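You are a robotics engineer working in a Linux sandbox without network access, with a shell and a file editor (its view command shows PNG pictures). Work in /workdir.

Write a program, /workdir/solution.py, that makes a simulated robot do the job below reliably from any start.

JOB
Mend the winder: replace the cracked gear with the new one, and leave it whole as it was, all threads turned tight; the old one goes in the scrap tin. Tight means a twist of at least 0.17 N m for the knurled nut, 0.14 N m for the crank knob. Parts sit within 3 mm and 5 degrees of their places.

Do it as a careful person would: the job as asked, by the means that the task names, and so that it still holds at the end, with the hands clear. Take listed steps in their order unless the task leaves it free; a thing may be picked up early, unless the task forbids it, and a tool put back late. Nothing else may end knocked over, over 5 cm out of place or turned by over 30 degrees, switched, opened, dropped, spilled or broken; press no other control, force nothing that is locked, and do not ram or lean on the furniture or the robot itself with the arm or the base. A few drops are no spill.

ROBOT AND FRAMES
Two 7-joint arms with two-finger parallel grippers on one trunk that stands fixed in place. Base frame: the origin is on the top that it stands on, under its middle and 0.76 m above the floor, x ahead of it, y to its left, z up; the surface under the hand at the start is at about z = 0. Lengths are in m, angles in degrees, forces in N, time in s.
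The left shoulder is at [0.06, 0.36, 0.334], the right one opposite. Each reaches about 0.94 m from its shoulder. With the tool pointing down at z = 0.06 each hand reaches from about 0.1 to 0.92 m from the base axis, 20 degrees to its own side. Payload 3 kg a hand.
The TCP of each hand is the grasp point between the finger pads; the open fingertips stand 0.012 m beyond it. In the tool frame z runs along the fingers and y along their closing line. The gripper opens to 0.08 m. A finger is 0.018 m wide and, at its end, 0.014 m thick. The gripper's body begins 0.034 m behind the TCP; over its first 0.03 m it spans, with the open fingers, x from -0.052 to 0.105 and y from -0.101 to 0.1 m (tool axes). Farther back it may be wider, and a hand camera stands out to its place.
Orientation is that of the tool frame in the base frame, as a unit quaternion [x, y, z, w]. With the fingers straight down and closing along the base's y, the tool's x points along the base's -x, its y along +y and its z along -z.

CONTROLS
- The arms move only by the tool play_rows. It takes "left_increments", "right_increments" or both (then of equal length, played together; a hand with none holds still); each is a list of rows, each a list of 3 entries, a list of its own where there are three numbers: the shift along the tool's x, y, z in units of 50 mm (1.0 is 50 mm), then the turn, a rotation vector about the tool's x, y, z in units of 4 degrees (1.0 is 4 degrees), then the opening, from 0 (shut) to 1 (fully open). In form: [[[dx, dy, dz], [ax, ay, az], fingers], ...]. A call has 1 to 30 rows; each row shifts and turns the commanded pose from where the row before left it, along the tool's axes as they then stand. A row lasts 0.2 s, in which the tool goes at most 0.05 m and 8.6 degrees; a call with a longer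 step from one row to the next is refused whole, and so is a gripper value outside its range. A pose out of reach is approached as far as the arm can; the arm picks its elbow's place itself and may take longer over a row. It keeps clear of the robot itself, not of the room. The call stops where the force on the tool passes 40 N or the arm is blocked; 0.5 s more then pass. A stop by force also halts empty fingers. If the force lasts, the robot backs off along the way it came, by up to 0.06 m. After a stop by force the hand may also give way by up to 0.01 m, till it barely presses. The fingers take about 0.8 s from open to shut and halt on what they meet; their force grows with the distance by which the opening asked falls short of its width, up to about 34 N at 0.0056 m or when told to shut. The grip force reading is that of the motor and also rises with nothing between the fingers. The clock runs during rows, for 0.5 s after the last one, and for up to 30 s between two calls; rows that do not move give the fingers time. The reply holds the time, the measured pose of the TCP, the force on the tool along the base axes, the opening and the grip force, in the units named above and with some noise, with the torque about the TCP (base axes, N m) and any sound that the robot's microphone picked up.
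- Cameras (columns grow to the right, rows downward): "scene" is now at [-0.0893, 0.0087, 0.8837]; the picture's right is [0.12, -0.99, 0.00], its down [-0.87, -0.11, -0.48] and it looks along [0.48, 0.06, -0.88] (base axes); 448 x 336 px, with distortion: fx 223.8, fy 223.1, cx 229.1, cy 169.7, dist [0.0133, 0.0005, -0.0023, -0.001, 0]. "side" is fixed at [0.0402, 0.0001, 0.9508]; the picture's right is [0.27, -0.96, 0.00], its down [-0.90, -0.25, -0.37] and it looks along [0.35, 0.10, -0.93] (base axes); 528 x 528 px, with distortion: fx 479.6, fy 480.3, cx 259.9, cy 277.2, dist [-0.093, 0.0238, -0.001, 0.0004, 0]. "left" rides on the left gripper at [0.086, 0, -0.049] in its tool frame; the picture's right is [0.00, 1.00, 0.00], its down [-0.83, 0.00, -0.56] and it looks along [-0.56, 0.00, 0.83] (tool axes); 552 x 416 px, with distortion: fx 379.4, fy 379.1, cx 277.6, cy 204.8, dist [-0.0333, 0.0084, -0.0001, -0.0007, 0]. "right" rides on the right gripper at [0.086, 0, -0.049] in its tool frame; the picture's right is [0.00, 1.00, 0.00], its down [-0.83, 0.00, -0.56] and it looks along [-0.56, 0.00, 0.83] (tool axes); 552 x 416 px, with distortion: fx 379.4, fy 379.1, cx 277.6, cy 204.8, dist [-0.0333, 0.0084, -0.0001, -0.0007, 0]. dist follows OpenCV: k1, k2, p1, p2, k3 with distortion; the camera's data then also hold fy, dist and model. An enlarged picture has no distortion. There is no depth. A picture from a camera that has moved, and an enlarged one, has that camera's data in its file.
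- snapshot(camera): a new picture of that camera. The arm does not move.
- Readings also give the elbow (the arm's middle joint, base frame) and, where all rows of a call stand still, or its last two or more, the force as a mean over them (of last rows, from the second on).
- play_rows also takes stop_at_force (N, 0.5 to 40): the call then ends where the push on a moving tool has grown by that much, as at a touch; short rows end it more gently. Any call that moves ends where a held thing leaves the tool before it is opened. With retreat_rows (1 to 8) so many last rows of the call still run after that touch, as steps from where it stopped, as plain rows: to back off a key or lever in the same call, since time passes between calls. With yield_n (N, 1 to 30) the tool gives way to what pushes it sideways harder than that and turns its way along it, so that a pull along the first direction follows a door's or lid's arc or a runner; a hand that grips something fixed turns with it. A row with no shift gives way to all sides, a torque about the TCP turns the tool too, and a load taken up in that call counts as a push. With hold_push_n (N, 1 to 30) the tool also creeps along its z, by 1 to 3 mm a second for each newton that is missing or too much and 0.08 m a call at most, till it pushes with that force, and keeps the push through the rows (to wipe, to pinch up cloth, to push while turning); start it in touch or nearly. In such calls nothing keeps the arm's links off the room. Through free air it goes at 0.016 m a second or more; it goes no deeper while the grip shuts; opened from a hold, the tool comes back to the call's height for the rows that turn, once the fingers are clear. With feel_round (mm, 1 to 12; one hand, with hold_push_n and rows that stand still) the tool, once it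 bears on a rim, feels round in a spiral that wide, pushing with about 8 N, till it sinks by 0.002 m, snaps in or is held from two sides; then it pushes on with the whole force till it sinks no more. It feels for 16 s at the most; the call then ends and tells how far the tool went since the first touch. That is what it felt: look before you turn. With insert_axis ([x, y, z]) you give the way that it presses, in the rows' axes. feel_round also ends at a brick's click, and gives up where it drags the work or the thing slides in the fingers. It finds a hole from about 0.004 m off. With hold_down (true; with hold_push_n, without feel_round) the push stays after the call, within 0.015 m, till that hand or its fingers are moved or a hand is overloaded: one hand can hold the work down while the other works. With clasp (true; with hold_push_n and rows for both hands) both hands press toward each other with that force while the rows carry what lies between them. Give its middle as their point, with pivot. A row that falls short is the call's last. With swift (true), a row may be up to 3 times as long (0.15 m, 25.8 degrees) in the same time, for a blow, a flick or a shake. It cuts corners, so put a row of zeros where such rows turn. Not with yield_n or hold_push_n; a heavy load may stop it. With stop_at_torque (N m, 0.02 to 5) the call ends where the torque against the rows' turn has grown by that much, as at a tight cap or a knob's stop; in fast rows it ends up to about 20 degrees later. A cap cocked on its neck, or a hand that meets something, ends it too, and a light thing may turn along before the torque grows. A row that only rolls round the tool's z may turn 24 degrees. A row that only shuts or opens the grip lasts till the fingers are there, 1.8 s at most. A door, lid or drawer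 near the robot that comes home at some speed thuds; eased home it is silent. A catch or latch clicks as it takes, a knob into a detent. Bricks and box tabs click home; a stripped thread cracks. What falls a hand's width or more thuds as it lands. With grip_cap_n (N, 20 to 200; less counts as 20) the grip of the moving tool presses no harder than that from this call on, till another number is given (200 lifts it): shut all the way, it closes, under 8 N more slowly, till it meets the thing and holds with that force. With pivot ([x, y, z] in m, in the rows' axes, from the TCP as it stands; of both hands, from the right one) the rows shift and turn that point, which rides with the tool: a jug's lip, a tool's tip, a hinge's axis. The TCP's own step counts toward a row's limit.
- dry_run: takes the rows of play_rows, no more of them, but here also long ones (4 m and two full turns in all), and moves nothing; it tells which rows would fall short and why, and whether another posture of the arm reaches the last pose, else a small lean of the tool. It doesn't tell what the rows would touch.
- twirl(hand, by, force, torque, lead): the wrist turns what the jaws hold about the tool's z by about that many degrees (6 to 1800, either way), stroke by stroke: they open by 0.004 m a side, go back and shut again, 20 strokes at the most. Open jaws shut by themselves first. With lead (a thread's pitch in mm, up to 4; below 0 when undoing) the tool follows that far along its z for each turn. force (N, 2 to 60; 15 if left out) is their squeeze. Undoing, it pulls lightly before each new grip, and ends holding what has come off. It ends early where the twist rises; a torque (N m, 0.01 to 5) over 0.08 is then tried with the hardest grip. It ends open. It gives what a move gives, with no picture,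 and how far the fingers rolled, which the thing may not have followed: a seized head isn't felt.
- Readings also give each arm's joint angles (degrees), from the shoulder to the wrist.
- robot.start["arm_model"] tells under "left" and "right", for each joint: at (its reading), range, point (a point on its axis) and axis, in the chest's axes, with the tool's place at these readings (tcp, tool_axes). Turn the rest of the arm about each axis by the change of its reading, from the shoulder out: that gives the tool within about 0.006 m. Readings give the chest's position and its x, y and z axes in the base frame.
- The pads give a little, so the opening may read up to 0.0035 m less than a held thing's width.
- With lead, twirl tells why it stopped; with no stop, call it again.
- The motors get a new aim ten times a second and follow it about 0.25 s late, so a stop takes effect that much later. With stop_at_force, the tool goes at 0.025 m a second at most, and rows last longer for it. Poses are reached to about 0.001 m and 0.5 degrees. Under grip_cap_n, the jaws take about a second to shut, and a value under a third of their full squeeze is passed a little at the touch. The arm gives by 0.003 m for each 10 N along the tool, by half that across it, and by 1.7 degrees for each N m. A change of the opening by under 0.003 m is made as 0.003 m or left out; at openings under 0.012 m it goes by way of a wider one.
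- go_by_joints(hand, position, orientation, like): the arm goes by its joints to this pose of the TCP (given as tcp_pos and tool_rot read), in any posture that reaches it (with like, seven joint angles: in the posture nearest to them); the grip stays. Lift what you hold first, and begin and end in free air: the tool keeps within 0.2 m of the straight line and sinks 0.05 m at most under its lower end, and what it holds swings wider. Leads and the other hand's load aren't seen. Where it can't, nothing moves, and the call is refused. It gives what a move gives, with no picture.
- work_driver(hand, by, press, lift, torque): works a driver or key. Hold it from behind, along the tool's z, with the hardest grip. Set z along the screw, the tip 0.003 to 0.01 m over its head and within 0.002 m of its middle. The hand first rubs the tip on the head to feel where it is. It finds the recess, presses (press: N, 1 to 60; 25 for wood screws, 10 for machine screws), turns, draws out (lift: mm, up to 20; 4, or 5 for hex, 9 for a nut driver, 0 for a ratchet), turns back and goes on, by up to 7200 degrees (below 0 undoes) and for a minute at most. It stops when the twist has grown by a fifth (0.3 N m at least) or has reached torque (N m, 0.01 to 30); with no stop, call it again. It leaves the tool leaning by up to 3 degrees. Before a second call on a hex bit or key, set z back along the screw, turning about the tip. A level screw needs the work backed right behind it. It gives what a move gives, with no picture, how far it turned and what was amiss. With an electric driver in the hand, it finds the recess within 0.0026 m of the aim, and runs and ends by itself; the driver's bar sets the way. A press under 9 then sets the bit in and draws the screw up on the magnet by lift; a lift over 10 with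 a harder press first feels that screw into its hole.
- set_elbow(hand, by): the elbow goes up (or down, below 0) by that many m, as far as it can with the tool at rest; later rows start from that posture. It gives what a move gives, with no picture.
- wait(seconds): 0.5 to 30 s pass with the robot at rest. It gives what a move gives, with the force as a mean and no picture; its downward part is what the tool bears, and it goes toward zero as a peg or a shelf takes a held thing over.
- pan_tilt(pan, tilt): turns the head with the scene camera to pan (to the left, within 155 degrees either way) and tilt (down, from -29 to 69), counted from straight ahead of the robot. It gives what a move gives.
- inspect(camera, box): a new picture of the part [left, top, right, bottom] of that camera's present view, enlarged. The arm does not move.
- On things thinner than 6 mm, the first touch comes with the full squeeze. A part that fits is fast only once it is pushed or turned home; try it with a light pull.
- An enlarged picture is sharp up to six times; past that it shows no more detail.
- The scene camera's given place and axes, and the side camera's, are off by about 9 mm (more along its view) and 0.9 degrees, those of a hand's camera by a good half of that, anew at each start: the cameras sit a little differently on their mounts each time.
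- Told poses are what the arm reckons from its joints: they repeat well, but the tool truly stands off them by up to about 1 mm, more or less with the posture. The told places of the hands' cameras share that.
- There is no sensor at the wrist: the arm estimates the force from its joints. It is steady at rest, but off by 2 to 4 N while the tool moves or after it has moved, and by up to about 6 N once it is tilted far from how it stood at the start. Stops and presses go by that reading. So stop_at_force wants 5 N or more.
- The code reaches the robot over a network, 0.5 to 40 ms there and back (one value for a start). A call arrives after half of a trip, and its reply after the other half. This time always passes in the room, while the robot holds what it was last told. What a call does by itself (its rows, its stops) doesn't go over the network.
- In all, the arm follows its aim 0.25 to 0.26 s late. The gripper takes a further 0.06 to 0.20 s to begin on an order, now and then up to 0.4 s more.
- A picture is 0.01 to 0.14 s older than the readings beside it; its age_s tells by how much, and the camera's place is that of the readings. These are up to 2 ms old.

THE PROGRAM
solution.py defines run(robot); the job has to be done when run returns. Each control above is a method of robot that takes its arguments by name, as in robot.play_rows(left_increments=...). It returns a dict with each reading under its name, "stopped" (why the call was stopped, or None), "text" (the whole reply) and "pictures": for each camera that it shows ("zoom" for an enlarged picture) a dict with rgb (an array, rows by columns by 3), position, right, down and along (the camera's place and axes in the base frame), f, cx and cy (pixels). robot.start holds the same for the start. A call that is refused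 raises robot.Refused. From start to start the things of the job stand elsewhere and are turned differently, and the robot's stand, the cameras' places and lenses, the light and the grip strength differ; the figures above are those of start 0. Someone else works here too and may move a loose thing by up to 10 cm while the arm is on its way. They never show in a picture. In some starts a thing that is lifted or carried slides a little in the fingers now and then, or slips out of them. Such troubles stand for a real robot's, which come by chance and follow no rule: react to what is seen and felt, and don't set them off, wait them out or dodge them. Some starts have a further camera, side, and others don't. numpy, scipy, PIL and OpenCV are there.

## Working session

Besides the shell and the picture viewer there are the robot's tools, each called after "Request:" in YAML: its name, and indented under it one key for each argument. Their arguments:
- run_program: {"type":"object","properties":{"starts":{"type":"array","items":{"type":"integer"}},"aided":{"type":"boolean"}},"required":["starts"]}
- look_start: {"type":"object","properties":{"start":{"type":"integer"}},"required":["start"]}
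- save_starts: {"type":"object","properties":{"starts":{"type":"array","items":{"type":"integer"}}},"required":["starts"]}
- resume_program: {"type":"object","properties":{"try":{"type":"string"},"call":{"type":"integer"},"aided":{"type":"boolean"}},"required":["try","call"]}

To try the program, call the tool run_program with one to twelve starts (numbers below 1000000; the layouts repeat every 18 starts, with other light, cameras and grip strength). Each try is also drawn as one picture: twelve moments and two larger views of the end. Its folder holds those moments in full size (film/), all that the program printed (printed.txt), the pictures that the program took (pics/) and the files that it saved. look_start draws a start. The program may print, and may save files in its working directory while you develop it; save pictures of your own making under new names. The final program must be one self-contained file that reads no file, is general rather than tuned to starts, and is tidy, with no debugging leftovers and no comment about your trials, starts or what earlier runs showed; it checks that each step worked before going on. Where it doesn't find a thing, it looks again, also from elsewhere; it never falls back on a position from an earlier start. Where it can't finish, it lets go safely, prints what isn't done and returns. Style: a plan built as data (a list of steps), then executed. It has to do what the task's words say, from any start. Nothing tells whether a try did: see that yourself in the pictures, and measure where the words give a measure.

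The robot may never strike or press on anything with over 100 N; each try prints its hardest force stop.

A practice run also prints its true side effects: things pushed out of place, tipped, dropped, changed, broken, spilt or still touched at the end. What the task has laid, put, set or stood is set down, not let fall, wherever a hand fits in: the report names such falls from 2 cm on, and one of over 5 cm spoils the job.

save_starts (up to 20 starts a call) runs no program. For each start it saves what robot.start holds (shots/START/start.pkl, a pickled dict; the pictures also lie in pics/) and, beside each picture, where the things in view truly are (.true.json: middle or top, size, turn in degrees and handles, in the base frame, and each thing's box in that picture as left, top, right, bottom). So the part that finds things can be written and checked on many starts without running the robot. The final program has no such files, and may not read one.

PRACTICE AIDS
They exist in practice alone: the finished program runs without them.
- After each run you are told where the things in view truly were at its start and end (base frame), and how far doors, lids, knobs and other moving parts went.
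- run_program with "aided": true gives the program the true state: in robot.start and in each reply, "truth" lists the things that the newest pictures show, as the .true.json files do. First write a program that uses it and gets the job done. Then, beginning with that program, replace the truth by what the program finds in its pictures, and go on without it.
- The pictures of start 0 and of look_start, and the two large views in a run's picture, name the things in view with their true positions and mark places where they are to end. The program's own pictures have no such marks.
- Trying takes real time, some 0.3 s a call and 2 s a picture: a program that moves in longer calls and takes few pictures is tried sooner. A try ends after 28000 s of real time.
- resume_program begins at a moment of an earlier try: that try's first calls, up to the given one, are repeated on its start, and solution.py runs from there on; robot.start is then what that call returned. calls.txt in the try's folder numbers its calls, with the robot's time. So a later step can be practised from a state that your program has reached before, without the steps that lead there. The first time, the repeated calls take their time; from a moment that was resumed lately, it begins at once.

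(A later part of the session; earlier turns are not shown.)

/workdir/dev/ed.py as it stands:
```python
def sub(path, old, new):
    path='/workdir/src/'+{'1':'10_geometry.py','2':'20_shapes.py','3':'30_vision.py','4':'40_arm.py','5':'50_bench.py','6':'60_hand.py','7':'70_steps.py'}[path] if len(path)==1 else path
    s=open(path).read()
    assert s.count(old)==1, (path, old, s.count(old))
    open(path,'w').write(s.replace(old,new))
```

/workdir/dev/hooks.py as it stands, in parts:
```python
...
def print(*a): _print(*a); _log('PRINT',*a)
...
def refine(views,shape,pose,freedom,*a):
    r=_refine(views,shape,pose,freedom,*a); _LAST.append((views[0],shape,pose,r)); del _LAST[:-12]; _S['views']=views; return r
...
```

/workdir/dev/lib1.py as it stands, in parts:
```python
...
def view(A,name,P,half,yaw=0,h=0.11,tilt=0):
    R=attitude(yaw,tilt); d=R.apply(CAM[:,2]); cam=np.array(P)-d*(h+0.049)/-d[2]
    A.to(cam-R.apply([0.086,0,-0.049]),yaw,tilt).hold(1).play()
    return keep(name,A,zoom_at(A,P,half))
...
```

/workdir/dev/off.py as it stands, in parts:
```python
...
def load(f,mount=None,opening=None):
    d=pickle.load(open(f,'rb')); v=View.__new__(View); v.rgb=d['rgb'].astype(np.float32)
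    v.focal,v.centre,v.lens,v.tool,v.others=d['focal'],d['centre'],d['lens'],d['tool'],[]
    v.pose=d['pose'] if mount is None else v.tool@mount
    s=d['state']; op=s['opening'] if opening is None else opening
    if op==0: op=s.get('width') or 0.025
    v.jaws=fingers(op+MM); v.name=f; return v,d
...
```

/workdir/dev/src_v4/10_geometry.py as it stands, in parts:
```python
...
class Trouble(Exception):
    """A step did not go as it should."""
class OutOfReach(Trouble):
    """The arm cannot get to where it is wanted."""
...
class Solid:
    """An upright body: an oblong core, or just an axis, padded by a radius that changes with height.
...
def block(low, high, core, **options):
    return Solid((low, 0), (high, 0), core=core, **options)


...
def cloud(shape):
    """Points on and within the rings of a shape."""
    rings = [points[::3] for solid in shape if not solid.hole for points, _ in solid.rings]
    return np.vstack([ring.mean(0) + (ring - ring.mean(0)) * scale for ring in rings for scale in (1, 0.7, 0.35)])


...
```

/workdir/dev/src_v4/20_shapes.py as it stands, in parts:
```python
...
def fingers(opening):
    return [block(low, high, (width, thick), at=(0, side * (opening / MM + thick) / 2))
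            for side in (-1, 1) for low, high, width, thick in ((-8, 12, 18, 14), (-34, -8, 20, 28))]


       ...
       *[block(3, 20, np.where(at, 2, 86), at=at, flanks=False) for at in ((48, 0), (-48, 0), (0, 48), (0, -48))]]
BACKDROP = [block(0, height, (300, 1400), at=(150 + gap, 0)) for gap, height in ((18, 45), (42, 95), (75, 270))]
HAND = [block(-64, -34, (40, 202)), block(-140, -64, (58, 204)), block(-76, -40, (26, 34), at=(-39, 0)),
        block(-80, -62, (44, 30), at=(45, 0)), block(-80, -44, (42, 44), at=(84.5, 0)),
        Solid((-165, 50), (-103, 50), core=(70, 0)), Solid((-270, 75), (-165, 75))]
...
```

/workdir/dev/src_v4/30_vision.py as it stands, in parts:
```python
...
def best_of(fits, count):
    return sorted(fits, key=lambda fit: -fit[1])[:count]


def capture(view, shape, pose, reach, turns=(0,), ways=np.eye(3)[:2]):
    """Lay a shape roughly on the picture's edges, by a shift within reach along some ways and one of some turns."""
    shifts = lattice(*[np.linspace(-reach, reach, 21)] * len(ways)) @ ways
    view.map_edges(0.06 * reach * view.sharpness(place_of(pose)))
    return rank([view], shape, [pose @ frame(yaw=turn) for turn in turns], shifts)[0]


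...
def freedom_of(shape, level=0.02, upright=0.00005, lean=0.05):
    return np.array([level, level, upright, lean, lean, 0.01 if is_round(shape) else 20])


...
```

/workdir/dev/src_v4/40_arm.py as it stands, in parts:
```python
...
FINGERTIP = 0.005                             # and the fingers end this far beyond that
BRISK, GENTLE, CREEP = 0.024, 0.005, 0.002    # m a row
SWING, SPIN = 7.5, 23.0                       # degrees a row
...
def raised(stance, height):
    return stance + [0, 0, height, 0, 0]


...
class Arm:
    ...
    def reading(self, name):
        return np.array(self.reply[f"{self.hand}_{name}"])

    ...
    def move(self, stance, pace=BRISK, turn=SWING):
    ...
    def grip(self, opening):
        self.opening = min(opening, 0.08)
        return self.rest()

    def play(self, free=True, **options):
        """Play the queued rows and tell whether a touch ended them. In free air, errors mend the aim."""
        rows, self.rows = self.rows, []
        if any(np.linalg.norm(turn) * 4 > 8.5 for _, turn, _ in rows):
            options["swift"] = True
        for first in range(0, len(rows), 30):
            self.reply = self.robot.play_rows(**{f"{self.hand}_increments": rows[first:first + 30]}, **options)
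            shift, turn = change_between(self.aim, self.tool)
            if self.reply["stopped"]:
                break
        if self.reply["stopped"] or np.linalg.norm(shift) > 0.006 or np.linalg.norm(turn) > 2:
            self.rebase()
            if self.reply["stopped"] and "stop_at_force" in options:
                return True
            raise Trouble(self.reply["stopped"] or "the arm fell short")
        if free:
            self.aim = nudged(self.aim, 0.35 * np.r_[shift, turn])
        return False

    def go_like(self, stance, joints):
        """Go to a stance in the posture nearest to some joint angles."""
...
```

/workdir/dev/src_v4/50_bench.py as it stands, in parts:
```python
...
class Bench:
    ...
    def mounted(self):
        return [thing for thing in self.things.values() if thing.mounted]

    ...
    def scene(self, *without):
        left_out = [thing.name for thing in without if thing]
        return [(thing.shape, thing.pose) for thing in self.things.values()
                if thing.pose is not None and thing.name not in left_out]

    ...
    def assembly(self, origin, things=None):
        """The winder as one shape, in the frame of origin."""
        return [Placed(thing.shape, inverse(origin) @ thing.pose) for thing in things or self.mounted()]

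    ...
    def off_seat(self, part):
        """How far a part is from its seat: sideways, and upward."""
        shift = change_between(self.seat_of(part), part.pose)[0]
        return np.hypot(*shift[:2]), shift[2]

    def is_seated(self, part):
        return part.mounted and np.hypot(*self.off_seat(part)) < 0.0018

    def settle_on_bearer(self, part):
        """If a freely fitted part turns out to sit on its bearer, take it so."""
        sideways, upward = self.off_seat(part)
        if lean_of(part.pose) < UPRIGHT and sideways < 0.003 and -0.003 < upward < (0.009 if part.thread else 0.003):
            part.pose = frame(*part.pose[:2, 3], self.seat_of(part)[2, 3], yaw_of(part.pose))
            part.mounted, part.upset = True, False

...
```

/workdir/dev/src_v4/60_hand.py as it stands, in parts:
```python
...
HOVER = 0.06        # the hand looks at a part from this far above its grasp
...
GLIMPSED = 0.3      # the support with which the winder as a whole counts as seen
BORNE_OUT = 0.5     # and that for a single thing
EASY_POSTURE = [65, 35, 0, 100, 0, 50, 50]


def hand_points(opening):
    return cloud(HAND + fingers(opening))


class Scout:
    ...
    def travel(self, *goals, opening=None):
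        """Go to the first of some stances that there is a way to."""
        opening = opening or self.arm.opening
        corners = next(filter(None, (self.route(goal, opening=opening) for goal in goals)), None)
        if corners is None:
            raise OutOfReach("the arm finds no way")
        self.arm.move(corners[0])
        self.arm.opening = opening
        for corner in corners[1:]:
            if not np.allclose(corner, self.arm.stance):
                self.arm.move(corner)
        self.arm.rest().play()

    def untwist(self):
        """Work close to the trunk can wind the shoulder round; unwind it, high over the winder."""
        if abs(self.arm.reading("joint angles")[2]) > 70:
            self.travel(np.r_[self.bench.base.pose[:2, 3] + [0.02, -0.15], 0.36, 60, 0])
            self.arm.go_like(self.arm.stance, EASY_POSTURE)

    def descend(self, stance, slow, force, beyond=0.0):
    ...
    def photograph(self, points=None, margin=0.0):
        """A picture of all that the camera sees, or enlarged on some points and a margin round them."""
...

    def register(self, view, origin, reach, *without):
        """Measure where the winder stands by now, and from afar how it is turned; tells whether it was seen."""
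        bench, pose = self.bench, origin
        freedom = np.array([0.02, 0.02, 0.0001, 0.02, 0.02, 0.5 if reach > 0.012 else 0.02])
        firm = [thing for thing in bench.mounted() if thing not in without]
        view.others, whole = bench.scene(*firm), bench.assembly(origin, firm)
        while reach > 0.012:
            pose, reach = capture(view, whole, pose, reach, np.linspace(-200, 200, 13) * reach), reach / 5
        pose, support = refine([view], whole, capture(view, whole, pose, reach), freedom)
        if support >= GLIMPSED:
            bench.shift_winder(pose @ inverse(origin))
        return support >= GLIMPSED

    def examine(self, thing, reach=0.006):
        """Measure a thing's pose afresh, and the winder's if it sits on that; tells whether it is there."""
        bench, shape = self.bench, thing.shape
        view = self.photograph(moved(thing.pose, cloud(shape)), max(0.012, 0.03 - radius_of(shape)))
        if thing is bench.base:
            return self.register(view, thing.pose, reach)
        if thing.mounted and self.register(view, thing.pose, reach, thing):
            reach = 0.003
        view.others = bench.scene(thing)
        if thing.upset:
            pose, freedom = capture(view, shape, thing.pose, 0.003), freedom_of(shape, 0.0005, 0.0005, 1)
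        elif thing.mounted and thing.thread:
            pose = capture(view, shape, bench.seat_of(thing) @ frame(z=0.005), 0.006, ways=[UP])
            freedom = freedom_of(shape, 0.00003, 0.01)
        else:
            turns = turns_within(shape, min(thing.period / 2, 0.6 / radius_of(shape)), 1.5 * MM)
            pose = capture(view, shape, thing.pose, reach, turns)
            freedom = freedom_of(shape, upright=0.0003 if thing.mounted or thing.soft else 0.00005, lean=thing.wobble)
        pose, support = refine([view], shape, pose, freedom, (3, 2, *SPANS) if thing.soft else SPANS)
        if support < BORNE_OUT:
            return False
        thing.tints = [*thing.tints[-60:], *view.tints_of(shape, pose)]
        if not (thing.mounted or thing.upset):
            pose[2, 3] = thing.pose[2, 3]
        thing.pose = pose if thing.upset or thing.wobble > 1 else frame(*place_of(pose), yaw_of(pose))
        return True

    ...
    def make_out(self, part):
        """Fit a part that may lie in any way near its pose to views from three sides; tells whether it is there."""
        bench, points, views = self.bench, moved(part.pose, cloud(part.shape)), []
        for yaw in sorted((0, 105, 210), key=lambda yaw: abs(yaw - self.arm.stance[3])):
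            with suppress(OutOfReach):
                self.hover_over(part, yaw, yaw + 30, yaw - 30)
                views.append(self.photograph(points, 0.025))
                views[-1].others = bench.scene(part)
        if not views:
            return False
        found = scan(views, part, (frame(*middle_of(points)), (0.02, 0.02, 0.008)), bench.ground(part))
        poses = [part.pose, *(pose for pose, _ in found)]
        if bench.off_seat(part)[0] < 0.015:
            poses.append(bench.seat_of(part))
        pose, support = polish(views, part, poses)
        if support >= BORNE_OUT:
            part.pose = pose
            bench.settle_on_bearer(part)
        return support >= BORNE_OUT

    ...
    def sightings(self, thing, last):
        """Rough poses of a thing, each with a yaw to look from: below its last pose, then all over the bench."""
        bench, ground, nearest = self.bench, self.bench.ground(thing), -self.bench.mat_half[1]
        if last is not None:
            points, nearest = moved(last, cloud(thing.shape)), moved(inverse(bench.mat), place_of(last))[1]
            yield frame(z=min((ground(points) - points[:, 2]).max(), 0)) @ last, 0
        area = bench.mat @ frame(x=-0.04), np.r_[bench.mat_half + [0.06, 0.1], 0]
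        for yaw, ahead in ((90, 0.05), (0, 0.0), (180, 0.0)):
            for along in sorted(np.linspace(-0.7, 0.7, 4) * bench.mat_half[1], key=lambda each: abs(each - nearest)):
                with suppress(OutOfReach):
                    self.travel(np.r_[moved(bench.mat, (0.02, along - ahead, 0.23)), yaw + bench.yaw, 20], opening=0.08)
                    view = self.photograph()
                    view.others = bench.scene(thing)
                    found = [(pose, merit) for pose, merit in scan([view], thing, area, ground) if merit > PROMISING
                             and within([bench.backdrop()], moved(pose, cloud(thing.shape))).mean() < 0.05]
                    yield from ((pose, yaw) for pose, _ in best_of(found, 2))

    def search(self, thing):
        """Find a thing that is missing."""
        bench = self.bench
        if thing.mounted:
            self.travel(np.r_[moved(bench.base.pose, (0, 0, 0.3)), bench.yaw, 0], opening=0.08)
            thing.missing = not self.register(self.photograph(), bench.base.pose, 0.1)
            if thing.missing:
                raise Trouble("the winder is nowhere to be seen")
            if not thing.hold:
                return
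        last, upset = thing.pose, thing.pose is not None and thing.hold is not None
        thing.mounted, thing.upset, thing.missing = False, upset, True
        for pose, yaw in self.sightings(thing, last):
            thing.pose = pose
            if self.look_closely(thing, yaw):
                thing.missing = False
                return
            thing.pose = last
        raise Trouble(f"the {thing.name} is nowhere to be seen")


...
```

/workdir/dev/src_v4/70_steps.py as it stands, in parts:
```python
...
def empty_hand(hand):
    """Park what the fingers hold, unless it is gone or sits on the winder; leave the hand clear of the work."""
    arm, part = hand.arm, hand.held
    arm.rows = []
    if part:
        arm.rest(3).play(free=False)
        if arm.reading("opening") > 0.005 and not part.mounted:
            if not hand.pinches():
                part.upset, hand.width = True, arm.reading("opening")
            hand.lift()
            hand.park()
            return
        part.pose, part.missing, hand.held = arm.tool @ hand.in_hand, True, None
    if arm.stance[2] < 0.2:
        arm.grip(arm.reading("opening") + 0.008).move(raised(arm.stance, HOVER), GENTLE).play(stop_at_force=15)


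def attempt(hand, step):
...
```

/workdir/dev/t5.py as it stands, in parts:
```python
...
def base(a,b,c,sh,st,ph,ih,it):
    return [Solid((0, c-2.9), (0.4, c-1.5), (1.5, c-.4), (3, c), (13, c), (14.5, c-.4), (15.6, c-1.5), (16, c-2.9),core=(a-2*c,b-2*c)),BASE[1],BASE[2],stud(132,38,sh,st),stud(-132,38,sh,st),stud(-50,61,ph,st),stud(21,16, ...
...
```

```bash
cd /workdir; ls runs | tail -5; ls runs/031* | head -20; cat dev/sl.sh dev/lg.sh dev/off.py
```

```text
031_start49
031_start5
031_start50
031_start51
031_start53
runs/031_start36:
001_cal.jpg
001_cal.pkl
002_cal.jpg
002_cal.pkl
003_cal.jpg
003_cal.pkl
004_cal.jpg
004_cal.pkl
005_cal.jpg
005_cal.pkl
006_cal.jpg
006_cal.pkl
007_cal.jpg
007_cal.pkl
008_cal.jpg
008_cal.pkl
009_cal.jpg
009_cal.pkl
010_scan_tin.jpg
#!/bin/bash
# sl.sh run from-pattern count : log without moves
W=${W:-190} /workdir/dev/lg.sh $1 "$2" | grep -v "TXT \['stops so\|^[0-9]* c[0-9]* play \| firm " | sed -E "s/ base d \[[^]]*\] y[-0-9.]*//" | awk '{k=$0; sub(/^[0-9]+ c[0-9]+ /,"",k); if (k!=p) print; p=k}' | head -${3:-20} | tail -n +${4:-1}
#!/bin/bash
# lg.sh run from-pattern [to-pattern] : compact log
sed -n "/$2/,/${3:-NEVERMATCH}/p" /workdir/runs/$1/log.txt | grep -v " dry: " | grep -v "TXT \['stopped in row [0-9]* (right hand): the force on the tool changed" | sed -E "s/^\[ *[0-9]+ +([0-9]+) (c[0-9]+)\] */\1 \2 /; s/\{'stop_at_force': ([0-9]+)\}/sf\1/; s/\{'grip_cap_n': ([0-9]+)\}/cap\1/; s/ +/ /g; s/\[ /[/g; s/ \]/]/g; s/ [0-9.]+s$//; s/ l0\.0//g" | cut -c1-${W:-200}
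import sys,glob,pickle,time,os
exec(''.join(open(f).read() for f in sorted(glob.glob('/workdir/src/[1-7]*.py'))))
np.set_printoptions(suppress=True,linewidth=200,precision=2)
def show(T): return '%s y%.1f l%.1f'%(np.round(T[:3,3]*1000,1),yaw_of(T),lean_of(T))
def load(f,mount=None,opening=None):
    d=pickle.load(open(f,'rb')); v=View.__new__(View); v.rgb=d['rgb'].astype(np.float32)
    v.focal,v.centre,v.lens,v.tool,v.others=d['focal'],d['centre'],d['lens'],d['tool'],[]
    v.pose=d['pose'] if mount is None else v.tool@mount
    s=d['state']; op=s['opening'] if opening is None else opening
    if op==0: op=s.get('width') or 0.025
    v.jaws=fingers(op+MM); v.name=f; return v,d
def bench_of(s):
    b=Bench()
    for n,x in s['things'].items(): vars(b.things[n]).update(x)
    b.mat,b.mat_half=s['mat'],s['mat_half']; return b
def hand_of(v,s):
    h=Hand.__new__(Hand); h.bench=bench_of(s); h.photograph=lambda *a,**k:v; h.held=None; return h
def draw(v,items,gamma=0.7,text=''):
    im=(255*(v.rgb[:,:,::-1]/255)**gamma).astype(np.uint8).copy()
    for j,(shape,pose) in enumerate(items):
        pts,ways=v.edges(shape,pose,500)
        for p in v.pixels(moved(pose,pts)): cv2.circle(im,(int(p[0]*8),int(p[1]*8)),6,[(0,255,0),(255,0,255),(0,255,255),(255,255,0)][j%4],-1,cv2.LINE_AA,3)
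    cv2.putText(im,v.name[-34:-4],(3,16),0,0.55,(0,255,255),1); cv2.putText(im,text,(3,400),0,0.7,(0,255,255),2)
    return im
def sheet(ims,out,cols=3,w=552):
    ims=[cv2.resize(i,(w,int(w*416/552)),interpolation=cv2.INTER_AREA) for i in ims]
    while len(ims)%cols: ims.append(np.zeros_like(ims[0]))
    cv2.imwrite(out,np.vstack([np.hstack(ims[r:r+cols]) for r in range(0,len(ims),cols)]))
def truth(d,name,near=None):
    key={'right nut':'knurled nut','left nut':'knurled nut','knob':'crank knob','plate':'bridge plate','cone':'winding cone','tin':'scrap tin'}.get(name,name)
    return [(t.get('centre',t.get('top')),t.get('yaw'),t.get('tilt')) for t in d['truth'] if t['name']==key]
def old_mount(run):
    """recalibrate an old run's mount"""
    fn='/tmp/mount_%s.npy'%run
    if os.path.exists(fn): return np.load(fn)
    fs=sorted(glob.glob('/workdir/runs/%s/*_cal.pkl'%run)); v,d=load(fs[0]); m=inverse(v.tool)@v.pose
    views=[load(f,m)[0] for f in fs]; b=bench_of(d['state']); marks=[b.things[n] for n in('plate','right nut','left nut')]
    for v in views: v.others=b.scene(*marks)
    m2,pose,sup=calibrate(views,m,b.assembly(b.base.pose,marks),b.base.pose,0.006); print(run,'recal',change_between(m,m2),show(pose),sup)
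    np.save(fn,m2); return m2
```

```bash
cd /workdir; python3 - <<'E'
import json,glob,numpy as np,collections
D=collections.defaultdict(list)
for s in range(18):
    T={}
    for f in glob.glob(f'shots/{s}/pics/*.true.json'):
        j=json.load(open(f)); j=j if isinstance(j,list) else j.get('things',j)
        for t in j: T[t['name']]=t
    if s==0: print(list(T)); 
    m=[t for n,t in T.items() if 'mat' in n]
    if not m: continue
    m=m[0]; mc=np.array(m.get('centre',m.get('top')))
    for n,t in T.items():
        c=np.array(t.get('centre',t.get('top')))
        D[n].append((np.round((c-mc)*1000),t.get('size'),t.get('yaw')))
for n,l in D.items():
    a=np.array([x[0] for x in l]); 
    print(n,len(l),a.min(0),a.max(0),l[0][1],sorted({x[2] for x in l if x[2] is not None})[::6])
E
```

```text
['large gear', 'new gear', 'bridge plate', 'crank', 'winding cone', 'knurled nut', 'crank knob', 'cracked gear', 'scrap tin', 'clip jaw', 'steel clip', 'bottle cap', 'winder leaflet', 'phone charger', 'aerial cable end']
```

```bash
cd /workdir; python3 - <<'E'
import json,glob,numpy as np,collections
D=collections.defaultdict(list)
for s in range(36):
    T={}
    for f in glob.glob(f'shots/{s}/pics/*.true.json'):
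        j=json.load(open(f)); j=j if isinstance(j,list) else j.get('things',j)
        for t in j: T[t['name']]=t
    m=T.get('bridge plate')
    if not m: continue
    mc=np.array(m.get('centre',m.get('top')))*[1,1,0]
    for n,t in T.items():
        c=np.array(t.get('centre',t.get('top')))
        D[n].append((np.round((c-mc)*1000),t.get('size'),t.get('yaw')))
for n,l in D.items():
    a=np.array([x[0] for x in l]); 
    print(n,len(l),a.min(0),a.max(0),l[0][1])
E
for r in 37 39 50 5; do echo == $r; grep -n "fell short" runs/031_start$r/log.txt | head -5 | cut -c1-120; done
```

```text
large gear 36 [  0. -50.  47.] [  0. -50.  47.] [0.097, 0.097, 0.045]
new gear 36 [-138. -254.   18.] [ -60. -236.   18.] [0.055, 0.054, 0.02]
bridge plate 36 [ 0.  0. 51.] [ 0.  0. 51.] [0.296, 0.036, 0.01]
crank 36 [  0. -75.  81.] [  0. -75.  81.] [0.079, 0.031, 0.048]
winding cone 36 [  0.  64. 105.] [  0.  64. 105.] [0.08, 0.08, 0.095]
knurled nut 36 [   0. -132.   62.] [   0. -132.   62.] [0.025, 0.025, 0.012]
crank knob 36 [  0. -50.  80.] [  0. -50.  80.] [0.025, 0.025, 0.019]
cracked gear 36 [ 0. 21. 34.] [ 0. 21. 34.] [0.055, 0.054, 0.02]
scrap tin 36 [  90. -275.   12.] [  90. -275.   19.] [0.092, 0.092]
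clip jaw 21 [483. -67. 346.] [483. -67. 346.] None
steel clip 3 [491. -57. 338.] [492. -57. 338.] [0.05, 0.051, 0.014]
bottle cap 24 [304. 375. 185.] [304. 375. 185.] [0.03, 0.03, 0.012]
winder leaflet 10 [ 297. -102.  133.] [311. -24. 133.] [0.42, 0.193, 0.265]
phone charger 15 [ 455. -334.  126.] [ 455. -334.  126.] [0.036, 0.026, 0.056]
aerial cable end 9 [476.  37. 363.] [476.  37. 363.] None
adapter cord 23 [ 474. -351.  230.] [ 474. -351.  230.] None
adapter switch 21 [ 466. -332.  160.] [ 466. -332.  160.] None
wide cable plug 25 [ 422. -338.  124.] [ 422. -338.  124.] [0.014, 0.007, 0.028]
adapter plug 10 [ 472. -355.  279.] [ 472. -355.  279.] [0.027, 0.036, 0.038]
string loop 19 [ 493. -198.  439.] [ 493. -197.  439.] None
water bottle 8 [304. 375.  94.] [304. 375.  94.] [0.062, 0.062, 0.188]
butterfly ornament 13 [490. 223. 295.] [490. 223. 295.] [0.109, 0.093, 0.034]
crumpled tissue 2 [263. 291.   8.] [263. 291.   8.] None
tub lid 1 [395. 450. 115.] [395. 450. 115.] [0.121, 0.129, 0.007]
string knot 1 [ 488. -194.  335.] [ 488. -194.  335.] None
== 37
611:[2871 1369 c748] PRINT put on crank: the arm fell short
614:[2873 1372 c749] PRINT put on crank: the arm fell short
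617:[2874 1372 c750] PRINT put on crank: the arm fell short
620:[2874 1373 c751] PRINT put on crank: the arm fell short
623:[2875 1374 c752] PRINT put on crank: the arm fell short
== 39
1045:[1596  677 c1116] PRINT take off crank: the arm fell short
1048:[1597  678 c1117] PRINT take off crank: the arm fell short
1051:[1598  679 c1118] PRINT take off crank: the arm fell short
1054:[1599  680 c1119] PRINT take off crank: the arm fell short
1057:[1600  682 c1120] PRINT take off crank: the arm fell short
== 50
47:[ 111   60 c53] PRINT find new gear: the arm fell short
50:[ 112   62 c54] PRINT find new gear: the arm fell short
== 5
631:[3026 1301 c731] PRINT put on cone: the arm fell short
634:[3039 1303 c733] PRINT put on cone: the arm fell short
755:[3120 1317 c857] PRINT put on cone: the arm fell short
758:[3136 1320 c859] PRINT put on cone: the arm fell short
818:[3179 1327 c921] PRINT put on cone: the arm fell short
```

```bash
cd /workdir; for a in "37 606,616" "39 1039,1049" "50 42,56" "5 625,636"; do set -- $a; echo == $1; sed -n "$2p" runs/031_start$1/log.txt | sed -E "s/^\[ *[0-9]+ +([0-9]+) (c[0-9]+)\] */\2 /; s/ +/ /g" | cut -c1-230; done
```

```text
== 37
c746 dry: right hand would fall short: row 1, 2, 3, 4, 5 (row 1: joint 4, 7 at its end (1 is at the shoulder); short by 0.048 m and 0.0 degrees; no clear posture reaches 
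c747 dry: right hand would fall short: row 3, 4, 5, 6, 7 (row 3: joint 7 at its end (1 is at the shoulder); short by 0.027 m and 0.0 degrees; no clear posture reaches the
c747 PRINT put on crank: the crank is nowhere to be seen
c748 TXT ['right hand out of reach, approached as far as the arm can: row 3 (row 3: joint 4, 7 at its end (1 is at the sh']
c748 play 13 {'stop_at_force': 15} at [ 210.1 -190.3 113.2 180. 20. ] e [ -0.3 0.3 -56.4 0. 0. ] F [-1.1 -2.9 0. ] Mz 0.2 op 0.0799 0.1 J [ 46. 44. -209.]
c748 PRINT put on crank: the arm fell short
c749 TXT ["right hand out of reach, approached as far as the arm can: row 6 (row 6: the arm would meet the robot's body; "]
c749 play 13 {'stop_at_force': 15} at [ 210.4 -190.5 130.6 180. 20. ] e [ 0.3 -0.2 -42.6 -0. -0. ] F [ 0.4 -2.3 -0.9] Mz 0.03 op 0.0799 0.0 J [ 135. -48. -208.]
c749 PRINT put on crank: the arm fell short
c750 TXT ["right hand out of reach, approached as far as the arm can: row 2 (row 2: the arm would meet the robot's body; "]
c750 play 13 {'stop_at_force': 15} at [ 210.4 -190.5 130.6 180. 20. ] e [ 0. 0. -60. 0. 0.] F [ 0.4 -2.3 -0.9] Mz 0.04 op 0.0799 0.0 J [ 135. -48. -208.]
== 39
c1112 dry: right hand would fall short: row 4, 5, 6 (row 4: joint 4 at its end (1 is at the shoulder); short by 0.004 m and 18.0 degrees; another posture of the arm reache
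c1114 play 23 at [ 275.1 -298.6 56.9 89.4 -25.9] e [-0. 0.2 0.9 -0.1 0.1] F [ 1.5 -0.2 -0.4] Mz 0.07 op 0.031 0.0 J [ -83. 84. -197.]
c1115 050_crank NOT SEEN sup [0.3] [ 228.3 -264.4 23.5] y-8.9 l94.4 d [-0. 0. 0.] y-0.0 l0.0 base d [0. 0. 0.] y0.0 TRUE [0.545, 0.047, 0.041] y-128.0 t106 [-0.003, 0.086] 2.0s
c1115 PRINT take off crank: the crank is not to be seen where it should be
c1116 TXT ['right hand out of reach, approached as far as the arm can: row 13 (row 13: joint 6, 7 at its end (1 is at the ']
c1116 play 13 {'stop_at_force': 15} at [ 275.2 -297.9 109.7 89.4 -25.9] e [ 0.1 0.9 -6.3 -0.1 0.1] F [ 0.5 -1. -1.2] Mz -0.13 op 0.0389 0.1 J [ -92. 96. -209.]
c1116 PRINT take off crank: the arm fell short
c1117 TXT ['right hand out of reach, approached as far as the arm can: row 3 (row 3: joint 6, 7 at its end (1 is at the sh']
c1117 play 13 {'stop_at_force': 15} at [ 274.5 -297. 114.7 89.2 -25.8] e [ -0.7 1. -55. -0.1 0.1] F [ 0.7 -1. -0.8] Mz -0.14 op 0.0468 0.0 J [ -93. 98. -208.]
c1117 PRINT take off crank: the arm fell short
c1118 TXT ['right hand out of reach, approached as far as the arm can: row 3 (row 3: joint 6, 7 at its end (1 is at the sh']
== 50
c49 dry: right hand would fall short: row 2 (row 2: joint 4 at its end (1 is at the shoulder); short by 0.004 m and 6.0 degrees; another posture of the arm reaches the l
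c50 dry: right hand would fall short: row 4, 5 (row 4: joint 4 at its end (1 is at the shoulder); short by 0.009 m and 0.0 degrees; another posture of the arm reaches th
c51 dry: right hand would fall short: row 4 (row 4: joint 4 at its end (1 is at the shoulder); short by 0.003 m and 15.0 degrees; another posture of the arm reaches the 
c53 TXT ['right hand out of reach, approached as far as the arm can: row 14 (row 14: joint 4 at its end (1 is at the sho']
c53 play 15 at [ 239.4 -178.5 87.5 147.8 0.3] e [ 3.3 0.7 -0.5 -2.2 0.3] F [0.5 1.4 2. ] Mz 0.06 op 0.08 0.1 J [ -13. 91. -153.]
c53 PRINT find new gear: the arm fell short
c54 TXT ['right hand out of reach, approached as far as the arm can: row 5 (row 5: joint 4 at its end (1 is at the shoul']
c54 play 13 {'stop_at_force': 15} at [ 240.9 -176.8 102.1 147.7 -0.2] e [ 1.4 1.7 -45.4 -0.1 -0.5] F [1.1 0.2 0.1] Mz 0.09 op 0.08 0.1 J [ -11. 92. -153.]
c54 PRINT find new gear: the arm fell short
c55 play 13 {'stop_at_force': 15} at [ 240.4 -177. 162.1 147.7 -0.1] e [-0.5 -0.2 -0. -0. 0.1] F [-0.2 0.4 -0.7] Mz -0.22 op 0.08 0.0 J [ -11. 79. -152.]
c57 play 14 at [374.3 -69.5 360.1 60.1 0.1] e [-0.6 0.2 0.1 0.1 0.1] F [ 0. -0.4 0.1] Mz -0.01 op 0.08 0.1 J [-43. 60. -62.]
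c59 dry: right hand would fall short: row 2, 3 (row 2: joint 4 at its end (1 is at the shoulder); short by 0.01 m and 1.0 degrees; another posture of the arm reaches the
c60 dry: right hand would fall short: row 4 (row 4: joint 4 at its end (1 is at the shoulder); short by 0.004 m and 0.0 degrees; another posture of the arm reaches the l
c61 dry: right hand would fall short: row 2, 3, 4 (row 2: joint 4 at its end (1 is at the shoulder); short by 0.01 m and 0.0 degrees; another posture of the arm reaches 
c62 dry: right hand would fall short: row 4, 5 (row 4: joint 4 at its end (1 is at the shoulder); short by 0.006 m and 1.0 degrees; another posture of the arm reaches th
== 5
c723 dry: right hand would fall short: row 3, 4, 5, 6, 7, 8 (row 3: the arm is stretched; short by 0.006 m and 52.0 degrees; no clear posture reaches the last pose from h
c724 dry: right hand would fall short: row 2, 3, 4, 5, 6, 7, 8 (row 2: the arm is stretched; short by 0.006 m and 5.0 degrees; no clear posture reaches the last pose from
c725 dry: right hand would fall short: row 3, 4, 5, 6, 7, 8 (row 3: the arm is stretched; short by 0.042 m and 39.0 degrees; no clear posture reaches the last pose from h
c726 dry: right hand would fall short: row 4, 5, 6, 7, 8 (row 4: the arm is stretched; short by 0.025 m and 14.0 degrees; no clear posture reaches the last pose from here
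c727 dry: right hand would fall short: row 4, 5, 6, 7, 8, 9, 10 (row 4: the arm is stretched; short by 0.024 m and 17.0 degrees; no clear posture reaches the last pose fr
c731 play 6 at [508.7 240.8 99.2 200. 48. ] e [-0.7 2.1 10.2 -0.1 -2. ] F [-0.2 -0.7 16. ] Mz 0.05 op 0.0379 37.3 J [ 83. -38. -67.]
c731 PRINT put on cone: the arm fell short
c732 play 3 at [508.7 240.8 99.2 200. 48. ] e [0. 0. 0. 0. 0.] F [-0.2 -0.5 16. ] Mz 0.07 op 0.0379 36.6 J [ 83. -38. -67.]
c733 play 4 {'stop_at_force': 15} at [510.5 237.9 107.1 200. 49.3] e [ 1.8 -2.9 -8.1 -0. 1.3] F [ 1.7 -0.8 2.2] Mz 0.02 op 0.0379 36.5 J [ 84. -38. -71.]
c733 PRINT put on cone: the arm fell short
c734 play 3 at [510.5 237.9 107.1 200. 49.3] e [0. 0. 0. 0. 0.] F [ 1.5 -1.3 2.4] Mz 0.06 op 0.0379 36.3 J [ 84. -38. -71.]
c735 play 4 {'stop_at_force': 15} at [508.8 239.4 121.3 199.9 50.1] e [-1.8 1.5 -1.8 -0. 0.8] F [ 0.4 0. -2. ] Mz 0.12 op 0.0379 36.9 J [ 85. -39. -70.]
```

```bash
cd /workdir; grep -v " dry: " runs/031_start5/log.txt | sed -E "s/^\[ *[0-9]+ +([0-9]+) (c[0-9]+)\] */\2 /; s/ +/ /g" | awk '/^c6[5-9][0-9]|^c7[0-3][0-9]/' | cut -c1-210 | head -24; cat runs/0[23][0-9]_start*/log.txt | grep -o "J \[.*\]" | tr -d 'J[]' | python3 -c "
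import sys,numpy as np
a=np.array([[float(x) for x in l.split()] for l in sys.stdin]); print(np.percentile(a,[0.5,2,10,50,90,98,99.5],axis=0))"
```

```text
c669 TXT ['stopped in row 2 (right hand): the force on the tool passed its limit at 40 N (the readings are from after the']
c669 play 32 at [509.5 239.2 101.9 199.7 48.6] e [ 0.1 0.5 12.9 -0.4 -1.4] F [-1. -0.1 -1.7] Mz 0.09 op 0.0379 37.3 J [ 85. -40. -68.]
c669 PRINT put on cone: stopped in row 2 (right hand): the force on the tool passed its limit at 40 N (the readings are from after the stop); the commanded pose is now the measured one
c670 play 3 at [510.4 238.8 102.2 199.5 48.7] e [ 0.9 -0.4 0.3 -0.2 0.1] F [-0.7 -0.3 -1.6] Mz 0.09 op 0.0379 36.7 J [ 84. -40. -68.]
c671 play 4 {'stop_at_force': 15} at [510.4 238.4 117.6 199.5 48.8] e [ 0.9 -0.8 -0.3 -0.1 0.2] F [-1.3 0. -3. ] Mz -0.11 op 0.0379 36.9 J [ 84. -38. -72.]
c731 play 6 at [508.7 240.8 99.2 200. 48. ] e [-0.7 2.1 10.2 -0.1 -2. ] F [-0.2 -0.7 16. ] Mz 0.05 op 0.0379 37.3 J [ 83. -38. -67.]
c731 PRINT put on cone: the arm fell short
c732 play 3 at [508.7 240.8 99.2 200. 48. ] e [0. 0. 0. 0. 0.] F [-0.2 -0.5 16. ] Mz 0.07 op 0.0379 36.6 J [ 83. -38. -67.]
c733 play 4 {'stop_at_force': 15} at [510.5 237.9 107.1 200. 49.3] e [ 1.8 -2.9 -8.1 -0. 1.3] F [ 1.7 -0.8 2.2] Mz 0.02 op 0.0379 36.5 J [ 84. -38. -71.]
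c733 PRINT put on cone: the arm fell short
c734 play 3 at [510.5 237.9 107.1 200. 49.3] e [0. 0. 0. 0. 0.] F [ 1.5 -1.3 2.4] Mz 0.06 op 0.0379 36.3 J [ 84. -38. -71.]
c735 play 4 {'stop_at_force': 15} at [508.8 239.4 121.3 199.9 50.1] e [-1.8 1.5 -1.8 -0. 0.8] F [ 0.4 0. -2. ] Mz 0.12 op 0.0379 36.9 J [ 85. -39. -70.]
[[ -89.  -76. -199.]
 [ -43.  -58. -185.]
 [  20.  -36. -167.]
 [  62.   -7.    5.]
 [  93.   32.   62.]
 [ 112.   96.  106.]
 [ 135.  137.  111.]]
```

```bash
cd /workdir; grep -v " dry: " runs/031_start5/log.txt | sed -E "s/^\[ *[0-9]+ +([0-9]+) (c[0-9]+)\] */\2 /; s/ +/ /g" | awk '/^c5[6-9][0-9]|^c6[0-6][0-9]/' | cut -c1-230 | tail -14; ls runs/031_start5/film
```

```text
c597 play 16 at [440.9 227.3 166.9 210. 0.1] e [-0. 0.3 0.1 0. 0.1] F [-2.9 0.7 -2.7] Mz 0.15 op 0.0799 0.1 J [ 52. 6. -151.]
c598 100_out2_cone OK [(95, 0.81), (27, 0.18), (28, 0.14), (21, 0.13)] [458.8 220.7 49.2] y51.1 l95.5 mid [420.69 199.64 47.65] U TRUE [0.421, 0.194, 0.045] y-53.0 t95 [-0.011, 0.102] 32.0s
c599 ROUND cone [417.8 192.5 44.5 34.5 -12. ] w39.0 left 33 10.7s
c600 ROUND cone [417.8 192.5 44.5 34.5 -12. ] w39.0 left 33 0.5s
c602 play 29 at [418.3 192.7 104.9 34.6 -12.3] e [ 0.6 0.3 0.4 0.2 -0.3] F [-1.2 -1.3 -1.7] Mz 0.08 op 0.05 0.2 J [ 82. -25. 12.]
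c603 101_cone OK sup [0.88] [458.8 220.7 49.7] y50.6 l95.6 d [-0.5 -0.1 -0.1] y-0.0 l0.2 base d [-0. 0. 0.] y0.0 TRUE [0.421, 0.194, 0.045] y-53.0 t95 [-0.011, 0.102] 1.1s
c604 ROUND cone [417.8 192.6 44.8 34.5 -12. ] w39.0 left 34 0.8s
c605 play 16 {'stop_at_force': 8} at [417.8 192.6 44.8 34.6 -12.3] e [ 0. 0.1 -0. 0.2 -0.3] F [ 0.1 -0.7 -0.3] Mz 0.27 op 0.05 0.1 J [ 80. -22. 10.]
c606 play 1 {'grip_cap_n': 200} at [418. 192.6 44.8 34.6 -11.8] e [0.2 0. 0.1 0.2 0.2] F [-0.3 -0.4 -0.2] Mz 0.26 op 0.0379 36.6 J [ 80. -21. 9.]
c607 102_hand_cone sup 0.44 shift [-1.19 0. -1.28] turn [-0.01 0.86 0.09] TRUE [0.421, 0.194, 0.045] y-53.0 t95 [-0.011, 0.102]
c608 play 4 {'stop_at_force': 15} at [418. 192.6 60.4 34.6 -11.8] e [ 0.2 0. -0.3 0.2 0.2] F [ 0.1 -0.6 -2.2] Mz 0.1 op 0.0379 36.2 J [ 80. -22. 10.]
c669 TXT ['stopped in row 2 (right hand): the force on the tool passed its limit at 40 N (the readings are from after the']
c669 play 32 at [509.5 239.2 101.9 199.7 48.6] e [ 0.1 0.5 12.9 -0.4 -1.4] F [-1. -0.1 -1.7] Mz 0.09 op 0.0379 37.3 J [ 85. -40. -68.]
c669 PRINT put on cone: stopped in row 2 (right hand): the force on the tool passed its limit at 40 N (the readings are from after the stop); the commanded pose is now the measured one
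00_0s.png
01_46s.png
02_83s.png
03_142s.png
04_210s.png
05_305s.png
06_429s.png
07_621s.png
08_815s.png
09_1013s.png
10_1191s.png
11_1344s.png
```

```bash
cd /workdir; cat dev/ed.py; cat > /tmp/p1.py <<'E'
exec(open('/workdir/dev/ed.py').read())
sub('2','''BACKDROP = [block(0, height, (300, 1400), at=(150 + gap, 0)) for gap, height in ((18, 45), (42, 95), (75, 270))]''',
'''BACKDROP = [Solid(*[(height, 200 - 0.73 * height) for height in range(0, 271, 10)], core=(200, 1400), at=(315, 0)),
            block(0, 190, (300, 400), at=(235, 500))]''')
sub('4','''            raise Trouble(self.reply["stopped"] or "the arm fell short")
        if free:''','''            raise Trouble(self.reply["stopped"]) if self.reply["stopped"] else OutOfReach("the arm fell short")
        if free:''')
sub('4','''BRISK, GENTLE, CREEP = 0.024, 0.005, 0.002    # m a row''','''BRISK, LADEN, GENTLE, CREEP = 0.024, 0.014, 0.005, 0.002    # m a row''')
sub('5','''        return part.mounted and np.hypot(*self.off_seat(part)) < 0.0018''','''        sideways, upward = self.off_seat(part)
        return part.mounted and sideways < 0.003 and abs(upward) < 0.0022''')
sub('6','''BORNE_OUT = 0.5     # and that for a single thing
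''','''RECOGNISED = 0.42   # that for a single thing where it is expected
MADE_OUT = 0.5      # and that for a part that may lie in any way
''')
sub('6','''def hand_points(opening):
    return cloud(HAND + fingers(opening))
''','''HAND_POINTS = np.vstack([cloud(HAND), *(points for low, high in (solid.rings for solid in HAND)
                                        for points in np.linspace(low[0][::4], high[0][::4], 10))])


def hand_points(opening):
    return np.vstack([HAND_POINTS, cloud(fingers(opening))])
''')
sub('6','''EASY_POSTURE = [65, 35, 0, 100, 0, 50, 50]


HAND_POINTS''','''EASY_POSTURE = [65, 35, 0, 100, 0, 50, 50]
HAND_POINTS''')
sub('6','''        self.arm.move(corners[0])
        self.arm.opening = opening
        for corner in corners[1:]:
            if not np.allclose(corner, self.arm.stance):
                self.arm.move(corner)
''','''        pace = LADEN if self.held else BRISK
        self.arm.move(corners[0], pace)
        self.arm.opening = opening
        for corner in corners[1:]:
            if not np.allclose(corner, self.arm.stance):
                self.arm.move(corner, pace)
''')
sub('6','''        if abs(self.arm.reading("joint angles")[2]) > 70:
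            self.travel(np.r_[self.bench.base.pose[:2, 3] + [0.02, -0.15], 0.36, 60, 0])
            self.arm.go_like(self.arm.stance, EASY_POSTURE)
''','''        swing, _, twist = (self.arm.reading("joint angles") - EASY_POSTURE)[:3]
        if self.bench.mat is not None and (abs(twist) > 70 or abs(swing) > 65):
            over = self.bench.base.pose[:2, 3] + [0.02, -0.15]
            with suppress(OutOfReach):
                self.travel(*[np.r_[over + [ahead, 0], 0.36, yaw, 0] for ahead in (0, 0.1) for yaw in (60, 150, -20)])
                self.arm.go_like(np.r_[over, 0.36, 60, 0], EASY_POSTURE)
''')
sub('6','''    def register(self, view, origin, reach, *without):
        """Measure where the winder stands by now, and from afar how it is turned; tells whether it was seen."""
        bench, pose = self.bench, origin
        freedom = np.array([0.02, 0.02, 0.0001, 0.02, 0.02, 0.5 if reach > 0.012 else 0.02])
        firm = [thing for thing in bench.mounted() if thing not in without]
        view.others, whole = bench.scene(*firm), bench.assembly(origin, firm)
        while reach > 0.012:
            pose, reach = capture(view, whole, pose, reach, np.linspace(-200, 200, 13) * reach), reach / 5
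        pose, support = refine([view], whole, capture(view, whole, pose, reach), freedom)
        if support >= GLIMPSED:
''','''    def register(self, view, origin, reaches, *without):
        """Measure where the winder stands by now, and from afar how it is turned; tells whether it was seen."""
        bench, fits = self.bench, []
        freedom = np.array([0.02, 0.02, 0.0001, 0.02, 0.02, 0.5 if max(reaches) > 0.012 else 0.02])
        firm = [thing for thing in bench.mounted() if thing not in without]
        view.others, whole = bench.scene(*firm), bench.assembly(origin, firm)
        for pose, reach in product([origin], reaches):
            while reach > 0.012:
                pose, reach = capture(view, whole, pose, reach, np.linspace(-200, 200, 13) * reach), reach / 5
            fits.append(refine([view], whole, capture(view, whole, pose, reach), freedom))
        pose, support = best_of(fits, 1)[0]
        if support >= GLIMPSED:
''')
sub('6','''            return self.register(view, thing.pose, reach)
        if thing.mounted and self.register(view, thing.pose, reach, thing):''','''            return self.register(view, thing.pose, [reach])
        if thing.mounted and self.register(view, thing.pose, [reach], thing):''')
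sub('6','freedom_of(shape, 0.00003, 0.01)','freedom_of(shape, 0.0003, 0.01)')
sub('6','''        if support < BORNE_OUT:
            return False''','''        if support < RECOGNISED:
            return False''')
sub('6','''        if support >= BORNE_OUT:
            part.pose = pose
            bench.settle_on_bearer(part)
        return support >= BORNE_OUT''','''        if support >= MADE_OUT:
            part.pose = pose
            bench.settle_on_bearer(part)
        return support >= MADE_OUT''')
sub('6','self.register(self.photograph(), bench.base.pose, 0.1)','self.register(self.photograph(), bench.base.pose, (0.01, 0.04, 0.1))')
sub('6','cloud(thing.shape))).mean() < 0.05]','cloud(thing.shape))).mean() < 0.3]')
sub('7','''    if arm.stance[2] < 0.2:
        arm.grip(arm.reading("opening") + 0.008).move(raised(arm.stance, HOVER), GENTLE).play(stop_at_force=15)
''','''    if arm.stance[2] < 0.2:
        with suppress(OutOfReach):
            arm.grip(arm.reading("opening") + 0.008).move(raised(arm.stance, HOVER), GENTLE).play(stop_at_force=15)
''')
E
python3 /tmp/p1.py; grep -n BORNE_OUT src/* dev/hooks.py; cat dev/r10.py; cat dev/r11.py | head -40
```

```text
def sub(path, old, new):
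    path='/workdir/src/'+{'1':'10_geometry.py','2':'20_shapes.py','3':'30_vision.py','4':'40_arm.py','5':'50_bench.py','6':'60_hand.py','7':'70_steps.py'}[path] if len(path)==1 else path
    s=open(path).read()
    assert s.count(old)==1, (path, old, s.count(old))
    open(path,'w').write(s.replace(old,new))
exec(open('/workdir/dev/off.py').read())
# replay examines with the present code
import re,collections
R=collections.defaultdict(list); _r=refine; L=[]
def refine(*a): r=_r(*a); L.append(r[1]); return r
fs=[f for f in sorted(glob.glob('/workdir/runs/%s_start*/[0-9]*.pkl'%sys.argv[1])) if not re.search(r'_(hand|scan|cal|out\d?)[_.]',f)]
for f in fs[int(sys.argv[2])::int(sys.argv[3])]:
    name=f.split('/')[-1][4:-4].replace('_',' ')
    v,d=load(f); h=hand_of(v,d['before']); t=h.bench.things[name]; del L[:]
    ok=h.examine(t,0.012 if name=='tin' else 0.006); old=d['state']['things'][name]['pose']; dd=np.linalg.norm(t.pose[:3,3]-old[:3,3])*1e3
    R[name].append(L[-1])
    if len(L)>1: R['register'].append(L[0])
    if not ok or dd>0.6 or min(L)<0.5: print(f[14:],ok,np.array(L),'old %.2f'%d['fits'][-1][1][1],'d %.1f'%dd)
for n,a in R.items(): print(n,len(a),np.sort(a)[:4],end='; ')
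exec(open('/workdir/dev/off.py').read())
# normal picks and parks, offline, from a saved start state
for run in sys.argv[1:]:
    s=pickle.load(open('/workdir/runs/%s/state_05.pkl'%run,'rb')); h=Hand.__new__(Hand); h.bench=b=bench_of(s); h.held=None; h.route=lambda *a,**k:True
    out=[]
    for n in ('cone','knob','crank','right nut','left nut','plate'):
        p=b.things[n]; st=h.stance_round(p); h.width=span_of(p,tool_at(st))[0]; h.held=p; h.in_hand=inverse(tool_at(st))@p.pose; p.mounted=False
        t=time.time(); place,yaw=h.free_spot(p); st2=h.stance_to_set(place,yaw); p.pose=frame(*place,yaw_of(tool_at(st2)@h.in_hand)); h.held=None
        out.append('%s %s y%.0f %.1fs'%(n,(moved(inverse(b.base.pose),place)[:2]*1e3-p.spot[:2]).round(),yaw,time.time()-t))
    for n in ('new gear','plate','left nut','right nut','crank','knob','cone'):
        p=b.things[n]; st=h.stance_round(p); out.append('%s %s'%(n,None if st is None else st[3:].round())); p.mounted=True; p.pose=b.seat_of(p)
    print(run,'; '.join(out))
```

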